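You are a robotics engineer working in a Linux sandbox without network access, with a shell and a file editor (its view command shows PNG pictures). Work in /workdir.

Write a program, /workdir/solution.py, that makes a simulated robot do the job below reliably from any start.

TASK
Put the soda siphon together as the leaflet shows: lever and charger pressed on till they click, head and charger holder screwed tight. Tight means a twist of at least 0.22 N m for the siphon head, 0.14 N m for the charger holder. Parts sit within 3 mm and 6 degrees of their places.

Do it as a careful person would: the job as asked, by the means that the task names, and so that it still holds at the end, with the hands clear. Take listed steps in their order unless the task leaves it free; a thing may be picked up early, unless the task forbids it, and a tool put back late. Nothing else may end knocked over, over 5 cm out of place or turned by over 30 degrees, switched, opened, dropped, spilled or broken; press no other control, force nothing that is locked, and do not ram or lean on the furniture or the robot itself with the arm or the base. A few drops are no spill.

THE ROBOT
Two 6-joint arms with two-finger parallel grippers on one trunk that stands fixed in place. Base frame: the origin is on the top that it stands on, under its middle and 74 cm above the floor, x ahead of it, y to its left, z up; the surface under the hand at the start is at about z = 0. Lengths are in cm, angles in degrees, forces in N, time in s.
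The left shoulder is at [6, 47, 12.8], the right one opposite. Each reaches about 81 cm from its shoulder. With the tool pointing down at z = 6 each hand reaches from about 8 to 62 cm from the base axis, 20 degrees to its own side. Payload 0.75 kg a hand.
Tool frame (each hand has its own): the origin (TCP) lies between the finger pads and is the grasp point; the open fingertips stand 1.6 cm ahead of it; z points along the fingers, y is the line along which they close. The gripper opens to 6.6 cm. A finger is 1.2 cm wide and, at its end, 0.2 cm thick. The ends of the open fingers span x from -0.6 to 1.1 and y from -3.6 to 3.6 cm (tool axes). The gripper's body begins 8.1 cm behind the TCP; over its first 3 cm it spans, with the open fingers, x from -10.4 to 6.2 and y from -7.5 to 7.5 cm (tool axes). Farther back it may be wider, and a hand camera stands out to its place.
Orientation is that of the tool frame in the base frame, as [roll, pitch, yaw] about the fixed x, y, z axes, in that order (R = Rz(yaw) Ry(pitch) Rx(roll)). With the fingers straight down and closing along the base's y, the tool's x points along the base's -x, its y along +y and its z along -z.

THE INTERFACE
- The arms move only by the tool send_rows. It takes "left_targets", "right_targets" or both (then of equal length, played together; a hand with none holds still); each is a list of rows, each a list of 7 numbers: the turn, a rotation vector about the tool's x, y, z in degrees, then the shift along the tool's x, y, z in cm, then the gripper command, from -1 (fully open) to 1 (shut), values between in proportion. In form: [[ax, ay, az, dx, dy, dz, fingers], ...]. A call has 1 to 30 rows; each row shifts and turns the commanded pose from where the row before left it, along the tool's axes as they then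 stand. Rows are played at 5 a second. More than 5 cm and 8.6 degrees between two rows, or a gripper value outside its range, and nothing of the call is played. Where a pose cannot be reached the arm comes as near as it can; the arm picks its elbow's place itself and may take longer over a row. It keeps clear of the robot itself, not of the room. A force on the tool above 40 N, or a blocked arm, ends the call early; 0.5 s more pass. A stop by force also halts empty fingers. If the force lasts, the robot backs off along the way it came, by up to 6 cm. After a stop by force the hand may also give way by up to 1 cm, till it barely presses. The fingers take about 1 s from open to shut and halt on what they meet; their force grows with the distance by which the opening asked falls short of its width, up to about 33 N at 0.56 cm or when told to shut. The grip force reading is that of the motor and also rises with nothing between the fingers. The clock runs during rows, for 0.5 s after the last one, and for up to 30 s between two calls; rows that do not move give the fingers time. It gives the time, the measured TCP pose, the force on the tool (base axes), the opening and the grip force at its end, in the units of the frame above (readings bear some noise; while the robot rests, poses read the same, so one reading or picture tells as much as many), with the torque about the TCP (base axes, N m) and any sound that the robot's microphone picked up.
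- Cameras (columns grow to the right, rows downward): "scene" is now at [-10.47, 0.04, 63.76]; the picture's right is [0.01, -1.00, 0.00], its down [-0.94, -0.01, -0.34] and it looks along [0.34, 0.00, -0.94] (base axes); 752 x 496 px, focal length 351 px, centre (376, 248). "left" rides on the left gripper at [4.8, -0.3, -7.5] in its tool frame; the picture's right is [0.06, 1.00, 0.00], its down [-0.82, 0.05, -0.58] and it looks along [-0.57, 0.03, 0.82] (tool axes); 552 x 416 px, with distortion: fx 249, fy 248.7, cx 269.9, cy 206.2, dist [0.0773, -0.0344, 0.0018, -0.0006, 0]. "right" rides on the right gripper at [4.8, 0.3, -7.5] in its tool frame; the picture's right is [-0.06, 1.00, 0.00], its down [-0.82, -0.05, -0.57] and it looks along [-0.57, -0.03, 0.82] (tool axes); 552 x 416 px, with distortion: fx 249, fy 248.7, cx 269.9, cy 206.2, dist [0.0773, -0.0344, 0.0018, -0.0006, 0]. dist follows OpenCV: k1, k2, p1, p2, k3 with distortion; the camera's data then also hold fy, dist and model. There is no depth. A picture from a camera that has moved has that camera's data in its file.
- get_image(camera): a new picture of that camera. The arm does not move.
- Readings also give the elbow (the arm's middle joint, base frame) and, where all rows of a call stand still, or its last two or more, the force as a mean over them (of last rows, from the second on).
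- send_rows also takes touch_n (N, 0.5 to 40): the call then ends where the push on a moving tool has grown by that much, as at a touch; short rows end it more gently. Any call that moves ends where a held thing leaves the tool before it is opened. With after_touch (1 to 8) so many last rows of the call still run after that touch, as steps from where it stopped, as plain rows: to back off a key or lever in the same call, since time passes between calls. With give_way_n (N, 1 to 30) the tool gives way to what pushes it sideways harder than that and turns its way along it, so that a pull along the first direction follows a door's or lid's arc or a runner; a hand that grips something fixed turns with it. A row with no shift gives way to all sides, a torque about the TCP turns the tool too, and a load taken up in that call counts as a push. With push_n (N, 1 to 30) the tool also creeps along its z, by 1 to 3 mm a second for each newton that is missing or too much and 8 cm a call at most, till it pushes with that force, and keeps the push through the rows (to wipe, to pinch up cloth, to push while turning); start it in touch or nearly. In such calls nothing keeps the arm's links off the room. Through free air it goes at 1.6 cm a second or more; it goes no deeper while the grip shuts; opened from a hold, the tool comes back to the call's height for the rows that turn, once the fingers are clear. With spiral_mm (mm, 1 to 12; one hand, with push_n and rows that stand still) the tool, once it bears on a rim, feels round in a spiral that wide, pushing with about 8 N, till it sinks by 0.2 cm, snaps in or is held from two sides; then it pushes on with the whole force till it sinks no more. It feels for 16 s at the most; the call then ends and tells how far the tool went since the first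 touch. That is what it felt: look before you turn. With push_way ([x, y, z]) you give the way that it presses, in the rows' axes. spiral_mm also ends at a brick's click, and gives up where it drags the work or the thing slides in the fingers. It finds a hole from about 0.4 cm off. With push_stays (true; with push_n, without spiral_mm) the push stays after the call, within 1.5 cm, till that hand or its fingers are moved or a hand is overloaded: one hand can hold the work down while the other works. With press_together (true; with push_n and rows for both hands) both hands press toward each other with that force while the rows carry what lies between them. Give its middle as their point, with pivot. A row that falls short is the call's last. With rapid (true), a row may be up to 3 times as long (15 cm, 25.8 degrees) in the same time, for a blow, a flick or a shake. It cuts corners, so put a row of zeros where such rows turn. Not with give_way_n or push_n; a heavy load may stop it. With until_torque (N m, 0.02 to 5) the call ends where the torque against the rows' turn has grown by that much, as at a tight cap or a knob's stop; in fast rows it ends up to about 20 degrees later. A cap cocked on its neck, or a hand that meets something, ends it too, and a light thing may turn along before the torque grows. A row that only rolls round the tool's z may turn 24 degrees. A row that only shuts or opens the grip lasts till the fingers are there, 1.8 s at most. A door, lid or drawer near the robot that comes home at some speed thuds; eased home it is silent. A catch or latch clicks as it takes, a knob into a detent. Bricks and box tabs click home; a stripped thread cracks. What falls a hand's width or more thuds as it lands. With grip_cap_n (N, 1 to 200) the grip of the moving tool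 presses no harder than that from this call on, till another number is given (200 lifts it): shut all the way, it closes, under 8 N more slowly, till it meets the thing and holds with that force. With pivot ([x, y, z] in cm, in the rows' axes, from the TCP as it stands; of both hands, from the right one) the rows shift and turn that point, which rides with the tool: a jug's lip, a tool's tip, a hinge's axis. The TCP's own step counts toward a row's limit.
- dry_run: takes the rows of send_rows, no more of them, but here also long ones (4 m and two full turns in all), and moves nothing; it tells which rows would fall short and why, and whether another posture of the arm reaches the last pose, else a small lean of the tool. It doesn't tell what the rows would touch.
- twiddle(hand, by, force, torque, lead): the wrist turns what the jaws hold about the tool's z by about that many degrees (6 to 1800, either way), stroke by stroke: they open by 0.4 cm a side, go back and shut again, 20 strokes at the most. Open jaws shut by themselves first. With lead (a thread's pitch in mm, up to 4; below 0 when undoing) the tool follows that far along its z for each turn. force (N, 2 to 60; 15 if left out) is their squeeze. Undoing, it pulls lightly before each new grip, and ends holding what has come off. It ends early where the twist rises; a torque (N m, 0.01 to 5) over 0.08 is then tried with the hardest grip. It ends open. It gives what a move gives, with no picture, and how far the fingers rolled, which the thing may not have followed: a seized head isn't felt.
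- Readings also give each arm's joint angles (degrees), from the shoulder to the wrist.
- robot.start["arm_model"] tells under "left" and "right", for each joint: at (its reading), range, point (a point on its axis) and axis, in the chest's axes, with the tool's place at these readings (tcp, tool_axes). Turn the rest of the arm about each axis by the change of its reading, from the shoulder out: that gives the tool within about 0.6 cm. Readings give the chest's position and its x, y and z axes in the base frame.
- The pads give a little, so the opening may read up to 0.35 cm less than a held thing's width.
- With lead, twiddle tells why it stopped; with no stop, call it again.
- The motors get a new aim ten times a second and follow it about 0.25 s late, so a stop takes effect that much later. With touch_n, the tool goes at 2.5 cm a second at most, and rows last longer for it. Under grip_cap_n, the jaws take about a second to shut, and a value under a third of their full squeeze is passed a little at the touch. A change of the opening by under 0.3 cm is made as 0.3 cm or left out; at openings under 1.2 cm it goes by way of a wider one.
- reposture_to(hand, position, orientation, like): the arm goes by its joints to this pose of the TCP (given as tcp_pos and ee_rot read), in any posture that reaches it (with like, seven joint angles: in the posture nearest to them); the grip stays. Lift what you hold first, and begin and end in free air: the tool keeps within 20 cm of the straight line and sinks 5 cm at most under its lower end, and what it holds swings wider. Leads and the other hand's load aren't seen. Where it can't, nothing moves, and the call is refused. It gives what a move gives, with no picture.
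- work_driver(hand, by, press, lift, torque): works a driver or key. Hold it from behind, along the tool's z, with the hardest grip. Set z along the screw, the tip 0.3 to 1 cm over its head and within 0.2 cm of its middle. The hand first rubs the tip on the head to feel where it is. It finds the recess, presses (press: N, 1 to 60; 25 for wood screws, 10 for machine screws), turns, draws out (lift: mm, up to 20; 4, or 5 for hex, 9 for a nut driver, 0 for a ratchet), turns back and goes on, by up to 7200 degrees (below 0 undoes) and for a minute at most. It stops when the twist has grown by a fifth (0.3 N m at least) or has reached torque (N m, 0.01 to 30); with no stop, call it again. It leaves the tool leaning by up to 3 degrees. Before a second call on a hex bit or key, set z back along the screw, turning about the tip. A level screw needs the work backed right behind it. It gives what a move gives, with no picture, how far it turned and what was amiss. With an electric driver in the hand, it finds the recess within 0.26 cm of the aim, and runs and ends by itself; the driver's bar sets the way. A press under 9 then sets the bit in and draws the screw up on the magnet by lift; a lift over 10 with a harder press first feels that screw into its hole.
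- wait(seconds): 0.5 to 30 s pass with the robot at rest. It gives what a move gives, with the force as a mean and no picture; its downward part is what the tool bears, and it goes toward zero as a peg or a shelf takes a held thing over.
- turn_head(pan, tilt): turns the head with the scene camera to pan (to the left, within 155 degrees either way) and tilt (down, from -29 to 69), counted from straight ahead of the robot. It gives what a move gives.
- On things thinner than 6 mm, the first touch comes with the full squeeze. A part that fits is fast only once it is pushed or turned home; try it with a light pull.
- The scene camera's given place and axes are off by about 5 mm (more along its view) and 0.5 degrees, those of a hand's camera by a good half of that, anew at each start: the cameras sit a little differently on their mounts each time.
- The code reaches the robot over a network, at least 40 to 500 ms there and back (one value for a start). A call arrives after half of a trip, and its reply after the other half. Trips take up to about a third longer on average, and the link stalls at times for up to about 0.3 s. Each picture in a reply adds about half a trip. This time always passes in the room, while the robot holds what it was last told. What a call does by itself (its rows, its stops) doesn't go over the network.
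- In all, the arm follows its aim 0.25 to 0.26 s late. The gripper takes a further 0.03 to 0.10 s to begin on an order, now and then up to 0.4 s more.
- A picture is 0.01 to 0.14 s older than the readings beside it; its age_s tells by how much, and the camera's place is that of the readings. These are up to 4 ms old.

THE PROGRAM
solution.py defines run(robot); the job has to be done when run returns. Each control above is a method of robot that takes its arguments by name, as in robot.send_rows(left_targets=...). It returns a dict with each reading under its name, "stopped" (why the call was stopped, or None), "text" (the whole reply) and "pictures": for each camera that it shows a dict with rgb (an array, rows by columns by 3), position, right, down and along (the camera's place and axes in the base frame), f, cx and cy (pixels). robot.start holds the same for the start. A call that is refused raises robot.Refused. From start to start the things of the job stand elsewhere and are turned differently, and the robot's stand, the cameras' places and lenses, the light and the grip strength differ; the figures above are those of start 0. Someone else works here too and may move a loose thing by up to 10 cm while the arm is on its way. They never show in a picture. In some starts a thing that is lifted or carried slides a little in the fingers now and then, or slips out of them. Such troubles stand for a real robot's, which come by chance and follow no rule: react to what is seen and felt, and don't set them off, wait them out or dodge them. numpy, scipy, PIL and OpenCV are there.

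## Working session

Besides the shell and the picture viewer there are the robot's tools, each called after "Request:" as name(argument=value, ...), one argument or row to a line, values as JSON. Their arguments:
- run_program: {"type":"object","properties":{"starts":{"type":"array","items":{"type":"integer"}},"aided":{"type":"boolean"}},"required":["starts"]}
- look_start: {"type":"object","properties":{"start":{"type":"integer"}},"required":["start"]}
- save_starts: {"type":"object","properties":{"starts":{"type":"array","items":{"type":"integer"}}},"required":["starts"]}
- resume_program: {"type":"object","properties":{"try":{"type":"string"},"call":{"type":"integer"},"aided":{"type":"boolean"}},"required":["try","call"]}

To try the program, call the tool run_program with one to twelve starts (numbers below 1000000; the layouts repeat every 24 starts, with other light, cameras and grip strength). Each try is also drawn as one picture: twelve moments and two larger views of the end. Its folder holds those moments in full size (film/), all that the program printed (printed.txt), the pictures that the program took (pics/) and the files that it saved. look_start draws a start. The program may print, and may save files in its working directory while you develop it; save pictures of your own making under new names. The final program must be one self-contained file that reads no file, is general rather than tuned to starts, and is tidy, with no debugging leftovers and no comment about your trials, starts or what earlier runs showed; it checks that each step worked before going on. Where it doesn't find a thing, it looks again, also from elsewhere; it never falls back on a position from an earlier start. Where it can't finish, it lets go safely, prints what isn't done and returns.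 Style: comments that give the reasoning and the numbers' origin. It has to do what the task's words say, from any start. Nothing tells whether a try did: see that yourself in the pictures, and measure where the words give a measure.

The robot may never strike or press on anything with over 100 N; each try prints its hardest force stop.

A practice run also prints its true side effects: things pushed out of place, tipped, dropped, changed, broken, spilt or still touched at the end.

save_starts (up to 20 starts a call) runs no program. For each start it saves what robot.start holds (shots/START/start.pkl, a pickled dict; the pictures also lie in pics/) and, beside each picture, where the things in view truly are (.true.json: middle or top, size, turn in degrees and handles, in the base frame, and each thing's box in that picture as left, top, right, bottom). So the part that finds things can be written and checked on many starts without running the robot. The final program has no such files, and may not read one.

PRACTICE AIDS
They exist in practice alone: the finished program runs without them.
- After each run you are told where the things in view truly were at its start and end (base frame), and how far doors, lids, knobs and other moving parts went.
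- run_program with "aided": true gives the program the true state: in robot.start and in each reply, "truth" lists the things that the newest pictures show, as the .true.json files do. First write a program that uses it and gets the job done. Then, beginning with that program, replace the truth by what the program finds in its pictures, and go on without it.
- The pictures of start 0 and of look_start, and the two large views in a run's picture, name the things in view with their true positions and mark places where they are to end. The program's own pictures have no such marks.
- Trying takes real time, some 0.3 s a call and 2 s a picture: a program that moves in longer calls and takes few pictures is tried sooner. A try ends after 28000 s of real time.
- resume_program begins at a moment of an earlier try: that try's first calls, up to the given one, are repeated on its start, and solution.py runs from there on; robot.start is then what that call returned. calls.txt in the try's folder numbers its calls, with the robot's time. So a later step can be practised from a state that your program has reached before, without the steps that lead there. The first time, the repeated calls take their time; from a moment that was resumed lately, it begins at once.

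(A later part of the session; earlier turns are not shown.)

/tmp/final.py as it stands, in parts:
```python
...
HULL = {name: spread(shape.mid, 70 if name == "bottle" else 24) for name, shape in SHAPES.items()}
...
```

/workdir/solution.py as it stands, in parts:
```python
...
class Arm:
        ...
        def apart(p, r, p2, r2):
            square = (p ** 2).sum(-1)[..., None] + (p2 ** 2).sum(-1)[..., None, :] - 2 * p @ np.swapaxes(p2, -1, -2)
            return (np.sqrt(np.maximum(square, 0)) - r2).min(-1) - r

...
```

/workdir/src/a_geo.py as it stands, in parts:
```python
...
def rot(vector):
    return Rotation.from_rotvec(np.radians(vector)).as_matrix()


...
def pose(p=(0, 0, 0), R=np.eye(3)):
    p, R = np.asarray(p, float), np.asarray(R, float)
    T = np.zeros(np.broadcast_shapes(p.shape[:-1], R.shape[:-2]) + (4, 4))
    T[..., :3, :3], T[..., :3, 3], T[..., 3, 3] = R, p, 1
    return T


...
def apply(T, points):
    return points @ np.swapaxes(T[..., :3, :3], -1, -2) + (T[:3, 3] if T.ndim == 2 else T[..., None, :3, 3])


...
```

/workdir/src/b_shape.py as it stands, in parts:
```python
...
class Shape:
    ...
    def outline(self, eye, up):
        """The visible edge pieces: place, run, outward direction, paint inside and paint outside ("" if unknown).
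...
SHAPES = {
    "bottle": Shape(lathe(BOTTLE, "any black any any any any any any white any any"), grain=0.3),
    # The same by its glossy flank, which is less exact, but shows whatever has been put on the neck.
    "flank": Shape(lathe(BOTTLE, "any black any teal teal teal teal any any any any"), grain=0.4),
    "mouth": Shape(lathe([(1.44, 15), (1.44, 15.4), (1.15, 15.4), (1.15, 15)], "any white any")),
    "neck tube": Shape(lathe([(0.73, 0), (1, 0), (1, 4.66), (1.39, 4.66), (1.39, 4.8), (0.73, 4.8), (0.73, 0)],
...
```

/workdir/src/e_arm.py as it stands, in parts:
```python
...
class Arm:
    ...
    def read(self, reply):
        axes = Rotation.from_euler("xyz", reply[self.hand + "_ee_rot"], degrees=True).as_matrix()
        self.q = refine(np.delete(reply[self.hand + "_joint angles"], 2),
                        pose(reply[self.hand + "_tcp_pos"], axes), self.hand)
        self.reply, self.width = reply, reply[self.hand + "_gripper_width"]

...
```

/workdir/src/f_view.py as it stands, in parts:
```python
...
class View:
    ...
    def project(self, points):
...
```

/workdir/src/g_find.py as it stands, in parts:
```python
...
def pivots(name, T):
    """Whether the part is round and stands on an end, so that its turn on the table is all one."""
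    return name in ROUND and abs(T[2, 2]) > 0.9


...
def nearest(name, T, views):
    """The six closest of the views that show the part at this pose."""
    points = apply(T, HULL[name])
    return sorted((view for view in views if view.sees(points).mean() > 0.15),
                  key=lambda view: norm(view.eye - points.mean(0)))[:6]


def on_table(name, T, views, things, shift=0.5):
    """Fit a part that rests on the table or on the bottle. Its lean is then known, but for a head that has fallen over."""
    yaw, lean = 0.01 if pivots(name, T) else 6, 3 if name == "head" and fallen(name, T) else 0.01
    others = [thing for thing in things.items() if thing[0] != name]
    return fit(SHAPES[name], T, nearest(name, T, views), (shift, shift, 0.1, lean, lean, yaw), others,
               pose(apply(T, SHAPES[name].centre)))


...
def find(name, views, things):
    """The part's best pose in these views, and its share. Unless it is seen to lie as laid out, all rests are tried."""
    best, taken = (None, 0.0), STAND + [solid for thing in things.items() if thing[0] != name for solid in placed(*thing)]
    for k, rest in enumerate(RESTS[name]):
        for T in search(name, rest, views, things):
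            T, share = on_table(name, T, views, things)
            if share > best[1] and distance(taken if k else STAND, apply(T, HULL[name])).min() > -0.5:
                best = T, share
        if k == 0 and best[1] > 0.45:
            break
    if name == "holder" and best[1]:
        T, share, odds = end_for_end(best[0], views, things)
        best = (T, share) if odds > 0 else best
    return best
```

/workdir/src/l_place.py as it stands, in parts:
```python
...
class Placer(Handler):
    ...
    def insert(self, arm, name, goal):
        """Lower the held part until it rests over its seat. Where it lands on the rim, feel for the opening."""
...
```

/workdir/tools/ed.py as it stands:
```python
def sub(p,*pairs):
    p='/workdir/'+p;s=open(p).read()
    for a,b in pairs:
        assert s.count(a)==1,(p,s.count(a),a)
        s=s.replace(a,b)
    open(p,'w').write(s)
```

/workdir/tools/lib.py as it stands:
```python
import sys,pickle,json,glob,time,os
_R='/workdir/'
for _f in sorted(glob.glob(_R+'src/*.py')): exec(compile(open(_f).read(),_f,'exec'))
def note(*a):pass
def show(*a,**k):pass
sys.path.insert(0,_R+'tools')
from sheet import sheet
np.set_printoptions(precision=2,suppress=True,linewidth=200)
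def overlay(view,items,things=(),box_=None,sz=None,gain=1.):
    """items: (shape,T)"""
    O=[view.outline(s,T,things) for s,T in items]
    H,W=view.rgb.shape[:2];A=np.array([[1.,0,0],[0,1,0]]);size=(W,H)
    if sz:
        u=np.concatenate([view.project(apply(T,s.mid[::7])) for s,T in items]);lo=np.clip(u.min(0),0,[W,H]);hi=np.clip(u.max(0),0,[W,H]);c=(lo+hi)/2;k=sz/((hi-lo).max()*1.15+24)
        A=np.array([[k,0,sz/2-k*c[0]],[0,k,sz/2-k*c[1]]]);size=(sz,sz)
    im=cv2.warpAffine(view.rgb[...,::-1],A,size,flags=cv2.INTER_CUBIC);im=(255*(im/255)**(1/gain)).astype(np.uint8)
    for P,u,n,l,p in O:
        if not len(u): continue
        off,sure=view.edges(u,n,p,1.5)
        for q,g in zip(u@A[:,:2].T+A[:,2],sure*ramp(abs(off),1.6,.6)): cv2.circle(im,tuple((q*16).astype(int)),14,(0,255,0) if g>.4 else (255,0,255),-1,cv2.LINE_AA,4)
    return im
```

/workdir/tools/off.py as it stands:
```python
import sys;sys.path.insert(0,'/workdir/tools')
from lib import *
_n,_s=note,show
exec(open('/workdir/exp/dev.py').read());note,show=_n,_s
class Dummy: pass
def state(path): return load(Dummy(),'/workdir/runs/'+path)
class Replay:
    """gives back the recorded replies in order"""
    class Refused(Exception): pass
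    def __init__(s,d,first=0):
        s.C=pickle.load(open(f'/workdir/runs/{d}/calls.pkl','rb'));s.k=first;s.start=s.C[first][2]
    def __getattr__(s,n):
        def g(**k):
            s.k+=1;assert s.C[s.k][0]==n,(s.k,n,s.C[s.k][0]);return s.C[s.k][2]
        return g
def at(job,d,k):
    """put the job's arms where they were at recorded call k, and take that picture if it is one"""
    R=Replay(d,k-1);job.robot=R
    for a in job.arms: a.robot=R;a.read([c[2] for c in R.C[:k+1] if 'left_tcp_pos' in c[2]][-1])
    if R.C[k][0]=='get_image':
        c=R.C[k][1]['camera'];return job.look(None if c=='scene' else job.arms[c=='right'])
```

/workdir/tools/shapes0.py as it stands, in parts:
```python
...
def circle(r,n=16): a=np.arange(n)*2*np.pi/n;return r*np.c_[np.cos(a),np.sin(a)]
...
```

```bash
cd /workdir; cat src/n_job.py; cat exp/dev.py
```

```text
# ---------------------------------------------------------------- the job

ATTEMPTS = 7   # at one step


class Job(Fastener):
    def steps_left(self):
        self.listen()
        for name in STEPS:
            if name not in self.fitted:
                yield self.place, name
            if name in TOPS and name not in self.fast:
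                yield self.screw if TOPS[name].twist else self.press, name

    def recover(self, keep):
        """Get clear after a setback. A part that is still in the fingers may be kept for the next attempt."""
        for arm in self.arms:
            if arm is self.steadying:
                continue
            if arm.load:
                arm.grip(0)
                if not holds(arm, arm.grasp.width):
                    self.missing[arm.load[0]], arm.load = arm.tool @ arm.load[1], None
            if arm.clearance(arm.q[None], self.things)[0] < 1.4:
                if arm.load:
                    self.get_clear(arm, Z, 2)
                else:
                    arm.push(0 * Z, rows=4, hold=0)
                    arm.grip(arm.width + SLACK if arm.opening < arm.width - 0.3 else arm.opening, grip_cap_n=200)
                    self.get_clear(arm, -arm.tool[:3, 2], 5)
            if arm.load and (not keep or arm.load[0] == "bottle"):
                self.set_down(arm)
            # Where a tall thing has gone is not known, so the way is over the top of it.
            self.park(arm, floor=TALLEST * any(name in self.missing for name in ("bottle", "block", "dip tube")))

    def assemble(self):
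        """Always do the first step that is still open; what has failed is thus tried again."""
        trouble, fewest = False, np.inf
        while True:
            left = len(list(self.steps_left()))
            self.attempts, fewest = (self.attempts + 1) * (left >= fewest), min(left, fewest)
            if self.attempts >= ATTEMPTS:
                return
            try:
                if trouble:
                    self.recover(keep=self.attempts % 2 == 1)
                trouble = False
                if not left:
                    self.let_go()
                self.review()
                steps = list(self.steps_left())
                if not steps:
                    return self.let_go()
                save(self, f"{left}_{self.attempts}")
                note("STEP", steps[0][0].__name__, steps[0][1], self.arms[0].reply["time"])
                steps[0][0](steps[0][1])
            except (Setback, self.robot.Refused) as setback:
                print("Setback:", setback)
                note("SETBACK", setback)
                trouble = True

    def finish(self):
        """Leave the hands empty and clear, and tell what is not done."""
        for action in (lambda: self.recover(keep=False), self.let_go):
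            try:
                action()
            except Exception as trouble:
                print("Setback:", trouble)
        left = [f"{action.__name__} the {name}" for action, name in self.steps_left()]
        print("Not done: " + ", ".join(left) if left else "The siphon is put together.")


def run(robot):
    job = Job(robot)
    try:
        job.survey()
        job.assemble()
    except Exception as trouble:   # whatever it is, the hands still have to be freed
        print("Giving up:", repr(trouble))
        note(traceback.format_exc())
    job.finish()


import pickle, os, traceback
np.set_printoptions(precision=2, suppress=True, linewidth=200)
LOG, SHOWN, REC = [], [], []


def note(*a):
    with open("log.txt", "a") as f:
        f.write(f"{len(REC[0].calls) + REC[0].base - 1 if REC else 0:3d} " + " ".join(f"{x:.2f}" if isinstance(x, float) else str(x) for x in a) + "\n")


def show(view, name, T, things=(), wanted=True, sz=200):
    if not wanted: return
    shape = SHAPES[name]
    held, view.held = view.held, [h for h in view.held if h[0] is not shape]
    P, u, n, l, p = view.outline(shape, T, things)
    view.held = held
    H, W = view.rgb.shape[:2]
    w = u if len(u) > 5 and name != "bottle" else view.project(apply(T, shape.mid[shape.mid[:, 2] > shape.mid[:, 2].max() - 3]))
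    lo, hi = np.clip(w.min(0), 0, [W, H]), np.clip(w.max(0), 0, [W, H])
    c, k = (lo + hi) / 2, sz / ((hi - lo).max() * 1.3 + 30)
    A = np.array([[k, 0, sz / 2 - k * c[0]], [0, k, sz / 2 - k * c[1]]])
    im = cv2.warpAffine(view.rgb[..., ::-1], A, (sz, sz), flags=cv2.INTER_CUBIC)
    if len(u):
        off, sure = view.edges(u, n, p, 1.5)
        for q, g in zip(u @ A[:, :2].T + A[:, 2], sure * ramp(abs(off), 1.6, .6)):
            cv2.circle(im, tuple((q * 16).astype(int)), 12, (0, 255, 0) if g > .4 else (255, 0, 255), -1, cv2.LINE_AA, 4)
    label = f"{len(REC[0].calls) + REC[0].base - 1 if REC else 0} {name}"
    cv2.putText(im, label, (3, 13), 0, 0.45, (0, 0, 0), 3); cv2.putText(im, label, (3, 13), 0, 0.45, (0, 255, 255), 1)
    SHOWN.append((int(label.split()[0]), cv2.imencode('.jpg', im)[1]))


class Rec:
    def __init__(s, robot):
        s._r = robot; s.start = robot.start; s.Refused = robot.Refused; s.calls = [0]; s.base = 0; REC[:] = [s]
        s.f = open('stream.pkl', 'wb'); pickle.dump(('start', {}, robot.start), s.f)

    def __getattr__(s, n):
        f = getattr(s._r, n)
        def g(**k):
            r = f(**k); s.calls.append(0); pickle.dump((n, k, r), s.f)
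            odd = [l for l in r.get("text", "").split("\n") if l and not l.startswith(("time", "left", "right", "chest", "head pan", "picture"))]
            if odd and n != "get_image":
                note("TEXT", odd, [k for k in r if not k.startswith(("time", "left", "right", "chest", "head pan", "picture", "text", "stopped"))])
            return r
        return g

    def dump(s):
        s.f.close()
        with open('stream.pkl', 'rb') as f:
            pickle.dump([pickle.load(f) for _ in s.calls], open('calls.pkl', 'wb'))
        os.remove('stream.pkl')
        pickle.dump(SHOWN, open('shown.pkl', 'wb'))


def save(job, tag):
    n = len(REC[0].calls) + REC[0].base - 1
    note("SAVE", tag)
    state = {k: v for k, v in job.__dict__.items() if k not in ("robot", "arms")}
    state = {k: ("ARM", v.hand) if isinstance(v, Arm) else v for k, v in state.items()}
    pickle.dump((n, state, [{k: tuple(v) if isinstance(v, Grip) else [a.load[1]] * bool(v) if k == "glimpses" and a.load else [] if k == "glimpses" else v for k, v in a.__dict__.items() if k not in ("robot", "other")} for a in job.arms]), open(f"state_{tag}.pkl", "wb"))


def load(robot, path, call=None):
    n, state, arms = pickle.load(open(path, "rb"))
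    job = Job.__new__(Job)
    job.robot, job.arms = robot, tuple(Arm.__new__(Arm) for _ in arms)
    for a, d, o in zip(job.arms, arms, job.arms[::-1]):
        d['mount'] = d.get('true_mount', d['mount'])
        a.__dict__.update({'readings': 1, 'snags': np.zeros((0, 6)), 'glimpses': [d['load'][1]] if d['load'] else [], **d}, robot=robot, other=o)
        a.grasp = a.grasp and Grip(*a.grasp)
    for a in job.arms: a.sounds = state.get("sounds", [])
    job.__dict__.update({k: job.arms[v[1] == "right"] if isinstance(v, tuple) and len(v) == 2 and isinstance(v[0], str) and v[0] == "ARM" else v for k, v in state.items()})
    if job.table.dtype == bool: job.table = table_under(pickle.load(open(os.path.dirname(path) + "/state_11_0.pkl", "rb"))[1]["things"])
    robot.base = call or n
    if call:
        for a in job.arms:
            a.read(robot.start)
            a.aim, a.readings = a.felt_aim(), 1
    return job


main = run


def run(robot):
    robot = Rec(robot)
    try:
        main(robot)
    except Exception:
        note(traceback.format_exc())
        print(traceback.format_exc()[-400:])
    finally:
        robot.dump()
```

```bash
cd /workdir; export OMP_NUM_THREADS=1 OPENBLAS_NUM_THREADS=1; sed -n 1,78p src/a_geo.py | grep -n "^def " ; python3 - <<'E'
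import sys;sys.path.insert(0,'tools')
from ed import sub
sub('src/g_find.py',('''        best = (T, share) if odds > 0 else best
''','''        best = (T, share) if odds > 0 else best
    if name == "neck tube" and best[1] and not pivots(name, best[0]):   # only its thin flange tells its ends apart
        middle = apply(best[0], SHAPES[name].centre)
        T, share = on_table(name, pose(middle, rot(180 * Z)) @ pose(-middle) @ best[0], views, things)
        best = (T, share) if share > best[1] else best
'''))
E
tools/build.sh exp/dev.py; cat tools/build.sh; sed -n 100,122p runs/081_start264/calls.txt | cut -c1-120
```

```text
32:def unit(v):
36:def rot(vector):
40:def rotvec(R):
44:def pose(p=(0, 0, 0), R=np.eye(3)):
51:def turn(vector):
55:def apply(T, points):
59:def nudge(T, step):
64:def gap(A, B):
69:def wrap(angle):
73:def heading(v):
77:def angle_between(a, b):
2513 solution.py
#!/bin/bash
# usage: build.sh [extra files]
cd /workdir; cat src/*.py "$@" > solution.py; python3 -m py_compile solution.py && wc -l solution.py
100 262.6 s send_rows
101 262.9 s get_image
102 270.2 s send_rows
103 272.0 s send_rows
104 278.6 s send_rows
105 279.0 s get_image
106 285.3 s send_rows
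107 285.7 s get_image
108 292.2 s send_rows
109 292.6 s get_image
110 299.7 s send_rows
111 300.8 s send_rows
112 301.1 s get_image
113 307.6 s send_rows
114 307.9 s get_image
115 314.0 s send_rows
116 314.4 s get_image
117 351.4 s send_rows
118 354.4 s send_rows
119 354.8 s get_image
120 356.9 s send_rows
121 357.2 s get_image
122 359.2 s send_rows
```

```bash
cd /workdir; export OMP_NUM_THREADS=1 OPENBLAS_NUM_THREADS=1; cat > /tmp/t264.py <<'E'
exec(open('/workdir/tools/off.py').read())
import time
d='081_start264'
job=state(d+'/state_11_0.pkl')
R=Replay(d)
ks=[k for k in range(107,117) if R.C[k][0]=='get_image']
print(ks)
views=[at(job,d,k) for k in ks[1:]]
t=time.time()
T,s=find('neck tube',views,job.things)
print(s,apply(T,SHAPES['neck tube'].centre),T[:3,2],time.time()-t)
E
python3 /tmp/t264.py
```

```text
[107, 109, 112, 114, 116]
0.7308417009771524 [-11.43  20.43   1.2 ] [-0.91  0.4   0.08] 2.884314775466919
```

```bash
cd /workdir; export OMP_NUM_THREADS=1 OPENBLAS_NUM_THREADS=1; cat >> /tmp/t264.py <<'E'
name='neck tube'
print(SHAPES[name].centre)
middle=apply(T,SHAPES[name].centre)
F=pose(middle,rot(180*Z))@pose(-middle)@T
for sh in (0.2,0.5,0.8):
    T2,s2=on_table(name,F,views,job.things,sh); print(sh,s2,apply(T2,SHAPES[name].centre),T2[:3,2])
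SHOWN=[]
import builtins
ims=[]
for P in (T,T2):
    row=[]
    for v in views:
        W=apply(P,HULL[name]);u=v.project(W);c=u.mean(0);k=5
        A=np.array([[k,0,150-k*c[0]],[0,k,150-k*c[1]]])
        im=cv2.warpAffine(v.rgb[...,::-1],A,(300,300),flags=cv2.INTER_CUBIC)
        Pp,u,n,l,p=v.outline(SHAPES[name],P,[])
        for q in u@A[:,:2].T+A[:,2]: cv2.circle(im,tuple(q.astype(int)),1,(0,255,0),-1)
        row.append(im)
    ims.append(np.hstack(row))
cv2.imwrite('/workdir/view/t264.png',np.vstack(ims))
E
python3 /tmp/t264.py
```

```text
[107, 109, 112, 114, 116]
0.7308417009771524 [-11.43  20.43   1.2 ] [-0.91  0.4   0.08] 2.7516417503356934
[0.  0.  2.4]
0.2 0.7133081332961423 [-11.54  20.46   1.22] [ 0.92 -0.39  0.08]
0.5 0.709173871764624 [-11.54  20.46   1.22] [ 0.92 -0.39  0.08]
0.8 0.7106945710789473 [-11.54  20.46   1.22] [ 0.92 -0.39  0.08]
```

View /workdir/view/t264.png

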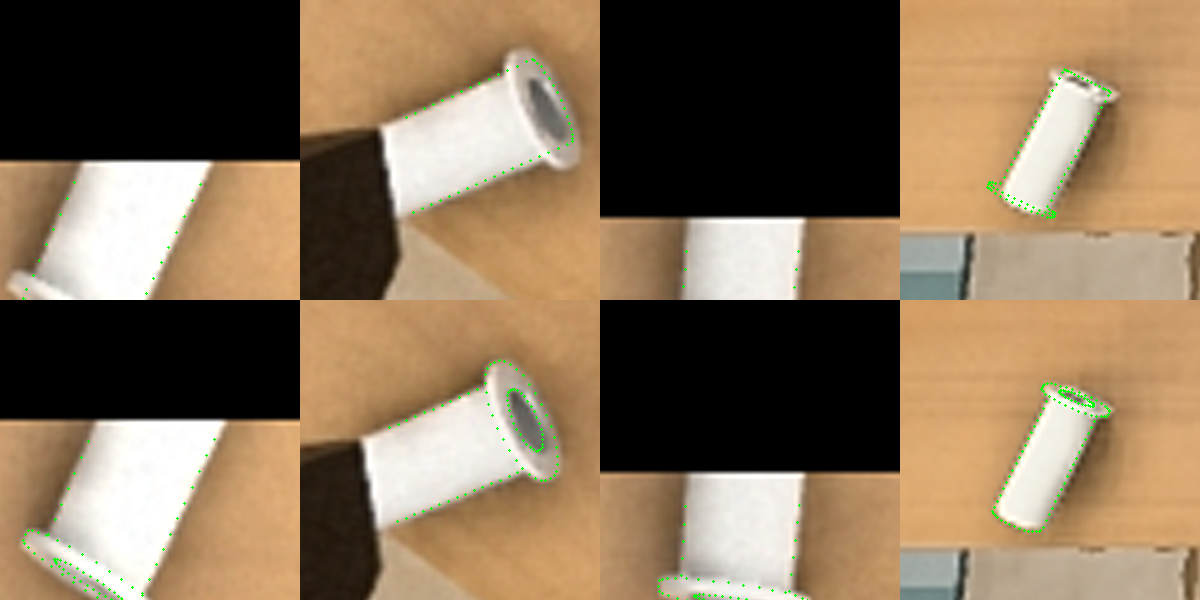

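```bash
cd /workdir; sed -n 1,226p src/f_view.py
```

```text
# ---------------------------------------------------------------- pictures

def ramp(value, zero, one):
    return np.clip((value - zero) / (one - zero), 0, 1)


def sample(image, pixels):
    pixels = pixels.astype(np.float32)
    flat = pixels.reshape(-1, 2)
    flat = np.r_[flat, np.zeros((-len(flat) % 256, 2), np.float32)].reshape(-1, 256, 2)
    if not flat.size:
        return np.zeros(pixels.shape[:-1] + image.shape[2:], np.float32)
    out = cv2.remap(image, flat, None, cv2.INTER_LINEAR, borderMode=cv2.BORDER_REPLICATE)
    return out.reshape((-1,) + image.shape[2:])[:pixels.size // 2].reshape(pixels.shape[:-1] + image.shape[2:])


def given_pose(picture):
    axes = Rotation.from_matrix(np.array([picture["right"], picture["down"], picture["along"]]).T)
    return pose(picture["position"], axes.as_matrix())


class View:
    """A picture with its lens, its place (camera), and what of the robot was in the way when it was taken."""

    def __init__(self, picture, arms=(), arm=None):
        self.rgb, self.given, self.arm = picture["rgb"], given_pose(picture), arm
        self.camera = self.given
        self.focal = np.array([picture["f"], picture.get("fy", picture["f"])])
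        self.centre = np.array([picture["cx"], picture["cy"]]) - 0.5   # counted from the first pixel's middle
        self.lens = np.array(picture.get("dist", np.zeros(5)), float)
        self.tool = self.fingers = self.wood = None
        self.maps, self.held = {}, []   # held: shape and pose of a part in the fingers, which hides what is behind it
        if arm:
            # The camera's given place lies a millimetre off the arm's reading, by which the arm is steered.
            self.q = arm.q
            self.fingers = Shape(*(finger_shape(arm.width, side, 0.12) for side in (1, -1)), grain=9)
            self.locate()
        self.spheres = np.concatenate([np.zeros((0, 4))] + [a.spheres()[len(HAND) * (a is arm):] for a in arms]
                                      + [a.finger_spheres() for a in arms if a is not arm])

    def locate(self):
        self.tool, self.camera = self.arm.links(self.q)[6], self.arm.camera(self.q)

    @property
    def eye(self):
        return self.camera[:3, 3]

    def project(self, points):
        local = (points - self.eye) @ self.camera[:3, :3]
        x, y = np.moveaxis(local[..., :2] / np.maximum(local[..., 2:], 0.01), -1, 0)
        k1, k2, p1, p2, k3 = self.lens
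        rr = np.minimum(x * x + y * y, 2.6)  # the lens model holds only inside the picture
        radial = 1 + rr * (k1 + rr * (k2 + rr * k3))
        bent = [x * radial + 2 * p1 * x * y + p2 * (rr + 2 * x * x), y * radial + p1 * (rr + 2 * y * y) + 2 * p2 * x * y]
        return np.stack(bent, -1) * self.focal + self.centre

    def bearings(self, pixels):
        """Unit rays through these pixels, in the camera's axes."""
        flat = ((pixels - self.centre) / self.focal).reshape(-1, 1, 2)
        flat = cv2.undistortPointsIter(flat, np.eye(3), self.lens, None, None, (3, 30, 1e-9)).reshape(-1, 2)
        return unit(np.c_[flat, np.ones(len(flat))])

    def sees(self, points, things=()):
        """Which points are in the picture, and hidden neither by the robot nor by things (name, pose)."""
        pixels = self.project(points)
        seen = ((pixels > 3) & (pixels < np.array(self.rgb.shape[1::-1]) - 4)).all(1)
        seen &= (points - self.eye) @ self.camera[:3, 2] > 1
        seen[seen] = ~blocked(STAND, self.spheres, self.eye, points[seen])
        screens = [(SHAPES[name], T) for name, T in things] + self.held + [(self.fingers, self.tool)] * bool(self.arm)
        for shape, T in screens:
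            local, eye = apply(inv(T), points), apply(inv(T), self.eye)
            near = seen & (norm(np.cross(unit(local - eye), shape.centre - eye), axis=1) < shape.radius)
            if near.any():
                seen[near] = ~shape.hides(eye, local[near])
        return seen

    def table_colours(self):
        """Colours from the middle of the table, which is mostly bare wood."""
        points = np.mgrid[2:23, -32:33, 0:1].reshape(3, -1).T * 1.0
        return sample(self.rgb, self.project(points[self.sees(points)]))

    def paint(self, name):
        """How much each pixel looks like this paint (0 to 255). Colours are taken as log ratios to the bare wood,
        which cancels the camera's brightness and cast: a neutral surface has warm = -0.28 and yellow = -0.44."""
        if name not in self.maps:
            r, g, b = np.log((self.rgb + np.float32(8)) / (self.wood + 8).astype(np.float32)).transpose(2, 0, 1)
            light, warm, yellow = g, r - g, g - b
            neutral = -warm - yellow
            self.maps[name] = np.uint8(255 * {
                "black": lambda: np.maximum(ramp((r + g) / 2, -0.6, -1.25) * ramp(abs(warm), 0.9, 0.6),
                                            0.8 / 255 * self.paint("grey")),  # its sheen
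                "red": lambda: ramp(warm, 0.25, 0.7),
                "teal": lambda: ramp(warm, -0.4, -0.9),
                "gold": lambda: ramp(yellow - 2 * warm, 0.12, 0.5) * ramp(yellow, -0.05, 0.15) * ramp(light, -1.2, -0.6),
                "white": lambda: ramp(neutral, 0.25, 0.6) * ramp(light, -0.5, 0.0) * ramp(warm, -0.9, -0.6),
                "paper": lambda: ramp(neutral, 0.2, 0.45) * ramp(light, -0.4, 0.0),
                "pale": lambda: ramp(neutral, 0.1, 0.45) * ramp(light, -1.0, -0.5) * ramp(warm, -0.75, -0.45),
                "grey": lambda: ramp(neutral, 0.35, 0.8) * ramp(light, 0.15, -0.15) * ramp(light, -1.5, -1.0)
                * ramp(warm, -0.9, -0.6),
                "birch": lambda: ramp(light - warm, 0.05, 0.3) * ramp(neutral, 0.5, 0.35) * ramp(yellow, 0.35, 0.2),
                "wood": lambda: ramp(abs(warm), 0.16, 0.08) * ramp(abs(yellow - 0.08), 0.3, 0.2) * ramp(light, -0.9, -0.6),
            }[name]())
        return self.maps[name]

    def amount(self, name, pixels):
        """How much of this paint there is at these pixels (0 to 1)."""
        return sample(self.paint(name), pixels) / np.float32(255)

    def outline(self, shape, T, things=()):
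        """The shape's visible edges at pose T: points, pixels, outward normals, lengths in pixels, and paints."""
        mid, run, out, inner, outer = shape.outline(apply(inv(T), self.eye), T[2, :3])
        flip = inner == "any"
        paints, out = np.where(flip, outer, inner), np.where(flip[:, None], -out, out)
        points = apply(T, mid)
        keep = (paints != "") & (paints != "any")
        keep[keep] = self.sees(points[keep], things)
        points, pixels = points[keep], self.project(points[keep])
        along = self.project(points + 0.1 * run[keep] @ T[:3, :3].T) - pixels
        normals = unit(along[:, ::-1] * (1, -1))
        normals *= np.sign((normals * (self.project(points + 0.02 * out[keep] @ T[:3, :3].T) - pixels)).sum(1))[:, None]
        return points, pixels, normals, np.minimum(10 * norm(along, axis=1), 6), paints[keep]

    def contrast(self, pixels, normals, paints, depth=1.5):
        """How much more of its paint lies just inside each edge than just outside (pixels: edges, ..., 2)."""
        out = np.zeros(pixels.shape[:-1])
        step = depth * normals.reshape((-1,) + (1,) * (pixels.ndim - 2) + (2,))
        for name in set(paints):
            k = paints == name
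            out[k] = self.amount(name, pixels[k] - step[k]) - self.amount(name, pixels[k] + step[k])
        return out

    def edges(self, pixels, normals, paints, reach):
        """Along each normal: how far off the likeliest true edge is, in pixels, and how sure that is (0 to 1)."""
        offsets = np.arange(-np.ceil(reach) - 1, np.ceil(reach) + 1.1, 0.5)
        line = pixels[:, None] + offsets[:, None] * normals[:, None]
        colours = sample(cv2.GaussianBlur(self.rgb.astype(np.float32), (0, 0), 0.6), line)
        slope = norm(colours[:, 2:] - colours[:, :-2], axis=2)
        before, here, after, offsets = slope[:, :-2], slope[:, 1:-1], slope[:, 2:], offsets[2:-2]
        sure = ramp(self.contrast(line[:, 2:-2], normals, paints), 0.03, 0.4) * ramp(here, 2, 9)
        merit = sure * np.sqrt(here) * (here >= before) * (here > after) * np.exp(-(offsets / reach) ** 2)
        i, k = np.arange(len(pixels)), merit.argmax(1)
        bulge = (before - after)[i, k] / np.minimum((before - 2 * here + after)[i, k], -1e-6)
        return offsets[k] + 0.25 * np.clip(bulge, -1, 1), sure[i, k] * (merit[i, k] > 0)


def imagined(view, tool):
    """The view's outlook if the tool were at that pose."""
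    other, step = copy.copy(view), tool @ inv(view.tool)
    other.tool, other.camera, other.held = tool, step @ view.camera, [(shape, step @ T) for shape, T in view.held]
    return other


TRIALS = np.r_[np.zeros((1, 6)), np.random.default_rng(0).normal(size=(1500, 6))]


def fit(shape, start, views, spread_, things=(), frame=None, trust=1.0):
    """The pose near start at which the shape's edges lie on those in the pictures, and the share that does.
    spread_ is how far it may have shifted and turned, along and about the axes of frame; trust weighs each view."""
    frame = pose(start[:3, 3]) if frame is None else frame
    pivot, axes, spread_ = frame[:3, 3], frame[:3, :3], np.array(spread_, float)
    x, found, total = np.zeros(6), 0.0, 0.0

    def moved():
        return frame @ pose(x[:3], rot(x[3:])) @ inv(frame) @ start

    def outlines():
        """Each view's edges, and how their pixels move with x."""
        for view in views:
            points, pixels, normals, length, paints = view.outline(shape, moved(), things)
            if len(points) > 3:
                slope = np.stack([view.project(points + 0.01 * a) - pixels for a in np.eye(3)], -1) * 100
                lever = (points - pivot - axes @ x[:3])[:, None]
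                flow = np.concatenate([slope @ axes, np.radians(np.cross(lever, slope) @ axes)], -1)
                yield view, pixels, normals, length, paints, flow

    for scale in (1, 0.3):  # first by trial, since the nearest edge need not be the right one
        steps = (scale * spread_ * TRIALS).astype(np.float32)
        merit = -0.5 * (((x + steps) / spread_) ** 2).sum(1)
        for view, pixels, normals, length, paints, flow in outlines():
            k = slice(None, None, len(pixels) // 50 + 1)
            tried = pixels[k, None] + steps @ flow[k].transpose(0, 2, 1)
            merit += 0.6 * trust * k.step * length[k] @ view.contrast(tried, normals[k], paints[k], 1 + scale)
        x = x + steps[merit.argmax()]
    # A seventh unknown is how far blur has moved all edges outward (some 0.4 px), which would pass for nearness.
    for span in (4, 2.5, 1.5, 1.5):
        H, pull, found, total = np.diag(np.r_[spread_, 0.4] ** -2), np.r_[-x / spread_ ** 2, 0], 0.0, 0.0
        for view, pixels, normals, length, paints, flow in outlines():
            off, sure = view.edges(pixels, normals, paints, span)
            J = np.c_[np.einsum("ni,nij->nj", normals, flow), np.ones(len(off))]
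            weight = trust * length * sure / (1 + (2 * off / span) ** 2) / span ** 2
            H += J.T @ (J * weight[:, None])
            pull += J.T @ (weight * off)
            found += (length * sure * ramp(abs(off), 1.6, 0.6)).sum()
            total += length.sum()
        x = x + np.linalg.solve(H, pull)[:6]
    return moved(), found / (total + 15)


def on_leaflet(across, up):
    return np.array([(x, 0.5 * s, 0.866 * s) for x in across for s in up])


def find_leaflet(view):
    """The leaflet's pose: the one that covers the most paper and has bare wood before it and on both sides."""
    zones = [(on_leaflet(np.linspace(-20, 20, 9), (1, 4, 9, 16)), 2), (on_leaflet((-22.5, -24), (0, 3, 6, 9)), -1),
             (on_leaflet((22.5, 24), (0, 3, 6, 9)), -1), (on_leaflet(np.linspace(-21, 21, 12), (-1, -2)) * (1, 2, 0), -1)]
    paper = cv2.blur(view.paint("paper").astype(np.float32) - view.paint("wood"), (5, 5))

    def merits(grid):
        T, total = pose(grid * (1, 1, 0), spin(Z, grid[:, 2])), 0
        for points, weight in zones:
            pixels = view.project(apply(T, points))
            total += weight * (sample(paper, pixels) * ((pixels > 0) & (pixels < paper.shape[::-1])).all(-1)).mean(1)
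        return total

    def best(grid):
        return grid[np.concatenate([merits(part) for part in np.array_split(grid, 20)]).argmax()]

    grid = np.mgrid[-40:51:2, -40:41:2, -180:180:6].reshape(3, -1).T * 1.0
    grid = grid[(spin(Z, grid[:, 2])[:, :2, 1] * grid[:, :2]).sum(1) > 4]  # it faces the robot
    for step in (0.7, 0.25):
        grid = best(grid) + np.mgrid[-4:5, -4:5, -4:5].reshape(3, -1).T * (step, step, 2.5 * step)
    x, y, yaw = best(grid)
    return fit(SHAPES["leaflet"], pose((x, y, 0), rot(yaw * Z)), [view], (1, 1, 0.01, 0.1, 0.1, 2))[0]
```

```bash
cd /workdir; grep -H "find neck tube" runs/*/log.txt | awk '{ if ($0 !~ / 1\.\]$/ && $0 !~ /1\. *\]$/) print }' | cut -c1-140 | tail -30
```

```text
runs/013_start0/log.txt: 54 find neck tube 0.88 [-3.03 17.4   0.02]
runs/013_start5/log.txt: 54 find neck tube 0.73 [ 4.14 25.12  0.03]
runs/041_start17/log.txt: 71 find neck tube 0.78 [21.09 11.58  1.04] [0.38 0.92 0.08]
runs/041_start19/log.txt: 70 find neck tube 0.64 [14.6  11.97  0.97] [-0.27 -0.96  0.08]
runs/043_start132/log.txt: 69 find neck tube 0.63 [17.98 29.61  1.05] [-0.4  -0.91  0.08]
runs/043_start135/log.txt: 95 find neck tube 0.56 [15.95 -8.72  0.98] [-0.96 -0.27  0.08]
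runs/043_start138/log.txt:262 find neck tube 0.75 [-8.87  8.9   1.01] [0.96 0.27 0.08]
runs/046_start143/log.txt: 91 find neck tube 0.82 [31.27 20.83  0.98] [-0.92  0.38  0.08]
runs/046_start155/log.txt:119 find neck tube 0.73 [35.7  34.15  1.06] [-0.83 -0.55  0.08]
runs/058_start211/log.txt: 74 find neck tube 0.75 [9.56 8.44 1.05] [ 0.29 -0.95  0.08]
runs/058_start217/log.txt: 71 find neck tube 0.73 [12.44  6.29  1.02] [-0.65  0.76  0.08]
runs/072_start235/log.txt: 71 find neck tube 0.60 [19.17  1.16  0.99] [-1.   -0.05  0.08]
runs/072_start235/log.txt: 99 find neck tube 0.65 [18.48 -4.11  0.99] [0.35 0.93 0.08]
runs/075_start249/log.txt: 59 find neck tube 0.21 [ 25.57 -30.97   0.81] [-0.05 -1.    0.08]
runs/075_start249/log.txt: 59 find neck tube 0.21 [ 25.58 -31.06   0.81] [-0.05 -1.    0.08]
runs/076_start249/log.txt: 56 find neck tube 0.67 [ -7.54 -26.77   0.95] [-0.61  0.79  0.08]
runs/077_start249/log.txt: 56 find neck tube 0.67 [ -7.54 -26.8    0.94] [-0.6   0.79  0.08]
runs/078_start249/log.txt: 56 find neck tube 0.67 [ -7.56 -26.74   0.93] [-0.61  0.79  0.08]
runs/078_start249/log.txt: 95 find neck tube 0.76 [ -7.31 -26.24   0.97] [-0.5   0.86  0.08]
runs/079_start249/log.txt: 56 find neck tube 0.65 [ -7.56 -26.78   0.94] [-0.61  0.79  0.08]
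runs/079_start249/log.txt: 96 find neck tube 0.78 [ 15.17 -32.35   0.98] [-0.86  0.5   0.08]
runs/081_start264/log.txt:116 find neck tube 0.73 [-9.24 19.46  1.01] [-0.91  0.4   0.08]
runs/081_start264/log.txt:142 find neck tube 0.80 [-13.73  21.26   1.06] [ 0.92 -0.38  0.08]
```

```bash
cd /workdir; export OMP_NUM_THREADS=1 OPENBLAS_NUM_THREADS=1; cat > /tmp/tflip.py <<'E'
exec(open('/workdir/tools/off.py').read())
import glob
name='neck tube'
for d,k in (('058_start211',74),('058_start217',71),('072_start235',71),('072_start235',99),('081_start264',116),('081_start264',142),('046_start143',91),('046_start155',119),('043_start132',69),('043_start135',95),('043_start138',262)):
    try:
        job=state(d+'/state_11_0.pkl')
        R=Replay(d)
    except Exception as e:
        print(d,'x',repr(e));continue
    ks=[j for j in range(k-9,k+1) if R.C[j][0]=='get_image'][-4:]
    views=[at(job,d,j) for j in ks]
    T,s=find(name,views,job.things)
    middle=apply(T,SHAPES[name].centre)
    T2,s2=on_table(name,pose(middle,rot(180*Z))@pose(-middle)@T,views,job.things)
    L=[sum(v.outline(SHAPES[name],P)[3].sum() for v in views) for P in (T,T2)]
    print(d,k,T[:3,2],round(s,2),round(s2,2),np.round([s*L[0],s2*L[1]]))
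E
python3 /tmp/tflip.py
```

```text
058_start211 74 [ 0.29 -0.95  0.08] 0.75 0.59 [495. 362.]
058_start217 71 [-0.65  0.76  0.08] 0.73 0.58 [397. 254.]
072_start235 71 [-1.   -0.05  0.08] 0.6 0.53 [386. 309.]
072_start235 99 [0.35 0.93 0.08] 0.65 0.52 [431. 335.]
081_start264 116 [-0.91  0.4   0.08] 0.73 0.71 [247. 386.]
081_start264 142 [ 0.92 -0.38  0.08] 0.8 0.61 [533. 414.]
046_start143 x FileNotFoundError(2, 'No such file or directory')
046_start155 x FileNotFoundError(2, 'No such file or directory')
043_start132 x FileNotFoundError(2, 'No such file or directory')
043_start135 x FileNotFoundError(2, 'No such file or directory')
043_start138 x FileNotFoundError(2, 'No such file or directory')
```

```bash
cd /workdir; export OMP_NUM_THREADS=1 OPENBLAS_NUM_THREADS=1; python3 - <<'E'
import sys;sys.path.insert(0,'tools')
from ed import sub
sub('src/g_find.py',('''    if name == "neck tube" and best[1] and not pivots(name, best[0]):   # only its thin flange tells its ends apart
        middle = apply(best[0], SHAPES[name].centre)
        T, share = on_table(name, pose(middle, rot(180 * Z)) @ pose(-middle) @ best[0], views, things)
        best = (T, share) if share > best[1] else best
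''','''    if name == "neck tube" and best[1] and not pivots(name, best[0]):
        # Only the flange tells its ends apart. One end may be out of sight, so the length matched counts, not its share.
        middle, near = apply(best[0], SHAPES[name].centre), nearest(name, best[0], views)
        best = max(best, on_table(name, pose(middle, rot(180 * Z)) @ pose(-middle) @ best[0], near, things),
                   key=lambda way: way[1] * sum(view.outline(SHAPES[name], way[0])[3].sum() for view in near))
'''))
E
tools/build.sh exp/dev.py; python3 /tmp/tflip.py; rm -rf bak/src_082; cp -r src bak/src_082; python3 tools/strip.py /workdir/solution.py; wc solution.py; awk 'length>125' solution.py | wc -l; grep -n -E "note\(|show\(|save\(|pickle|traceback|open\(" solution.py; python3 -m pyflakes solution.py 2>/dev/null | head
```

```text
2514 solution.py
058_start211 74 [ 0.29 -0.95  0.08] 0.75 0.59 [495. 362.]
058_start217 71 [-0.65  0.76  0.08] 0.73 0.58 [397. 254.]
072_start235 71 [-1.   -0.05  0.08] 0.6 0.53 [386. 309.]
072_start235 99 [0.35 0.93 0.08] 0.65 0.52 [431. 335.]
081_start264 116 [ 0.92 -0.39  0.08] 0.71 0.76 [386. 258.]
081_start264 142 [ 0.92 -0.38  0.08] 0.8 0.61 [533. 414.]
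046_start143 x FileNotFoundError(2, 'No such file or directory')
046_start155 x FileNotFoundError(2, 'No such file or directory')
043_start132 x FileNotFoundError(2, 'No such file or directory')
043_start135 x FileNotFoundError(2, 'No such file or directory')
043_start138 x FileNotFoundError(2, 'No such file or directory')
lines 2377 longest 125 over 130: 0 leftovers set()
never used: [] []
  2377  16978 128282 solution.py
0
```

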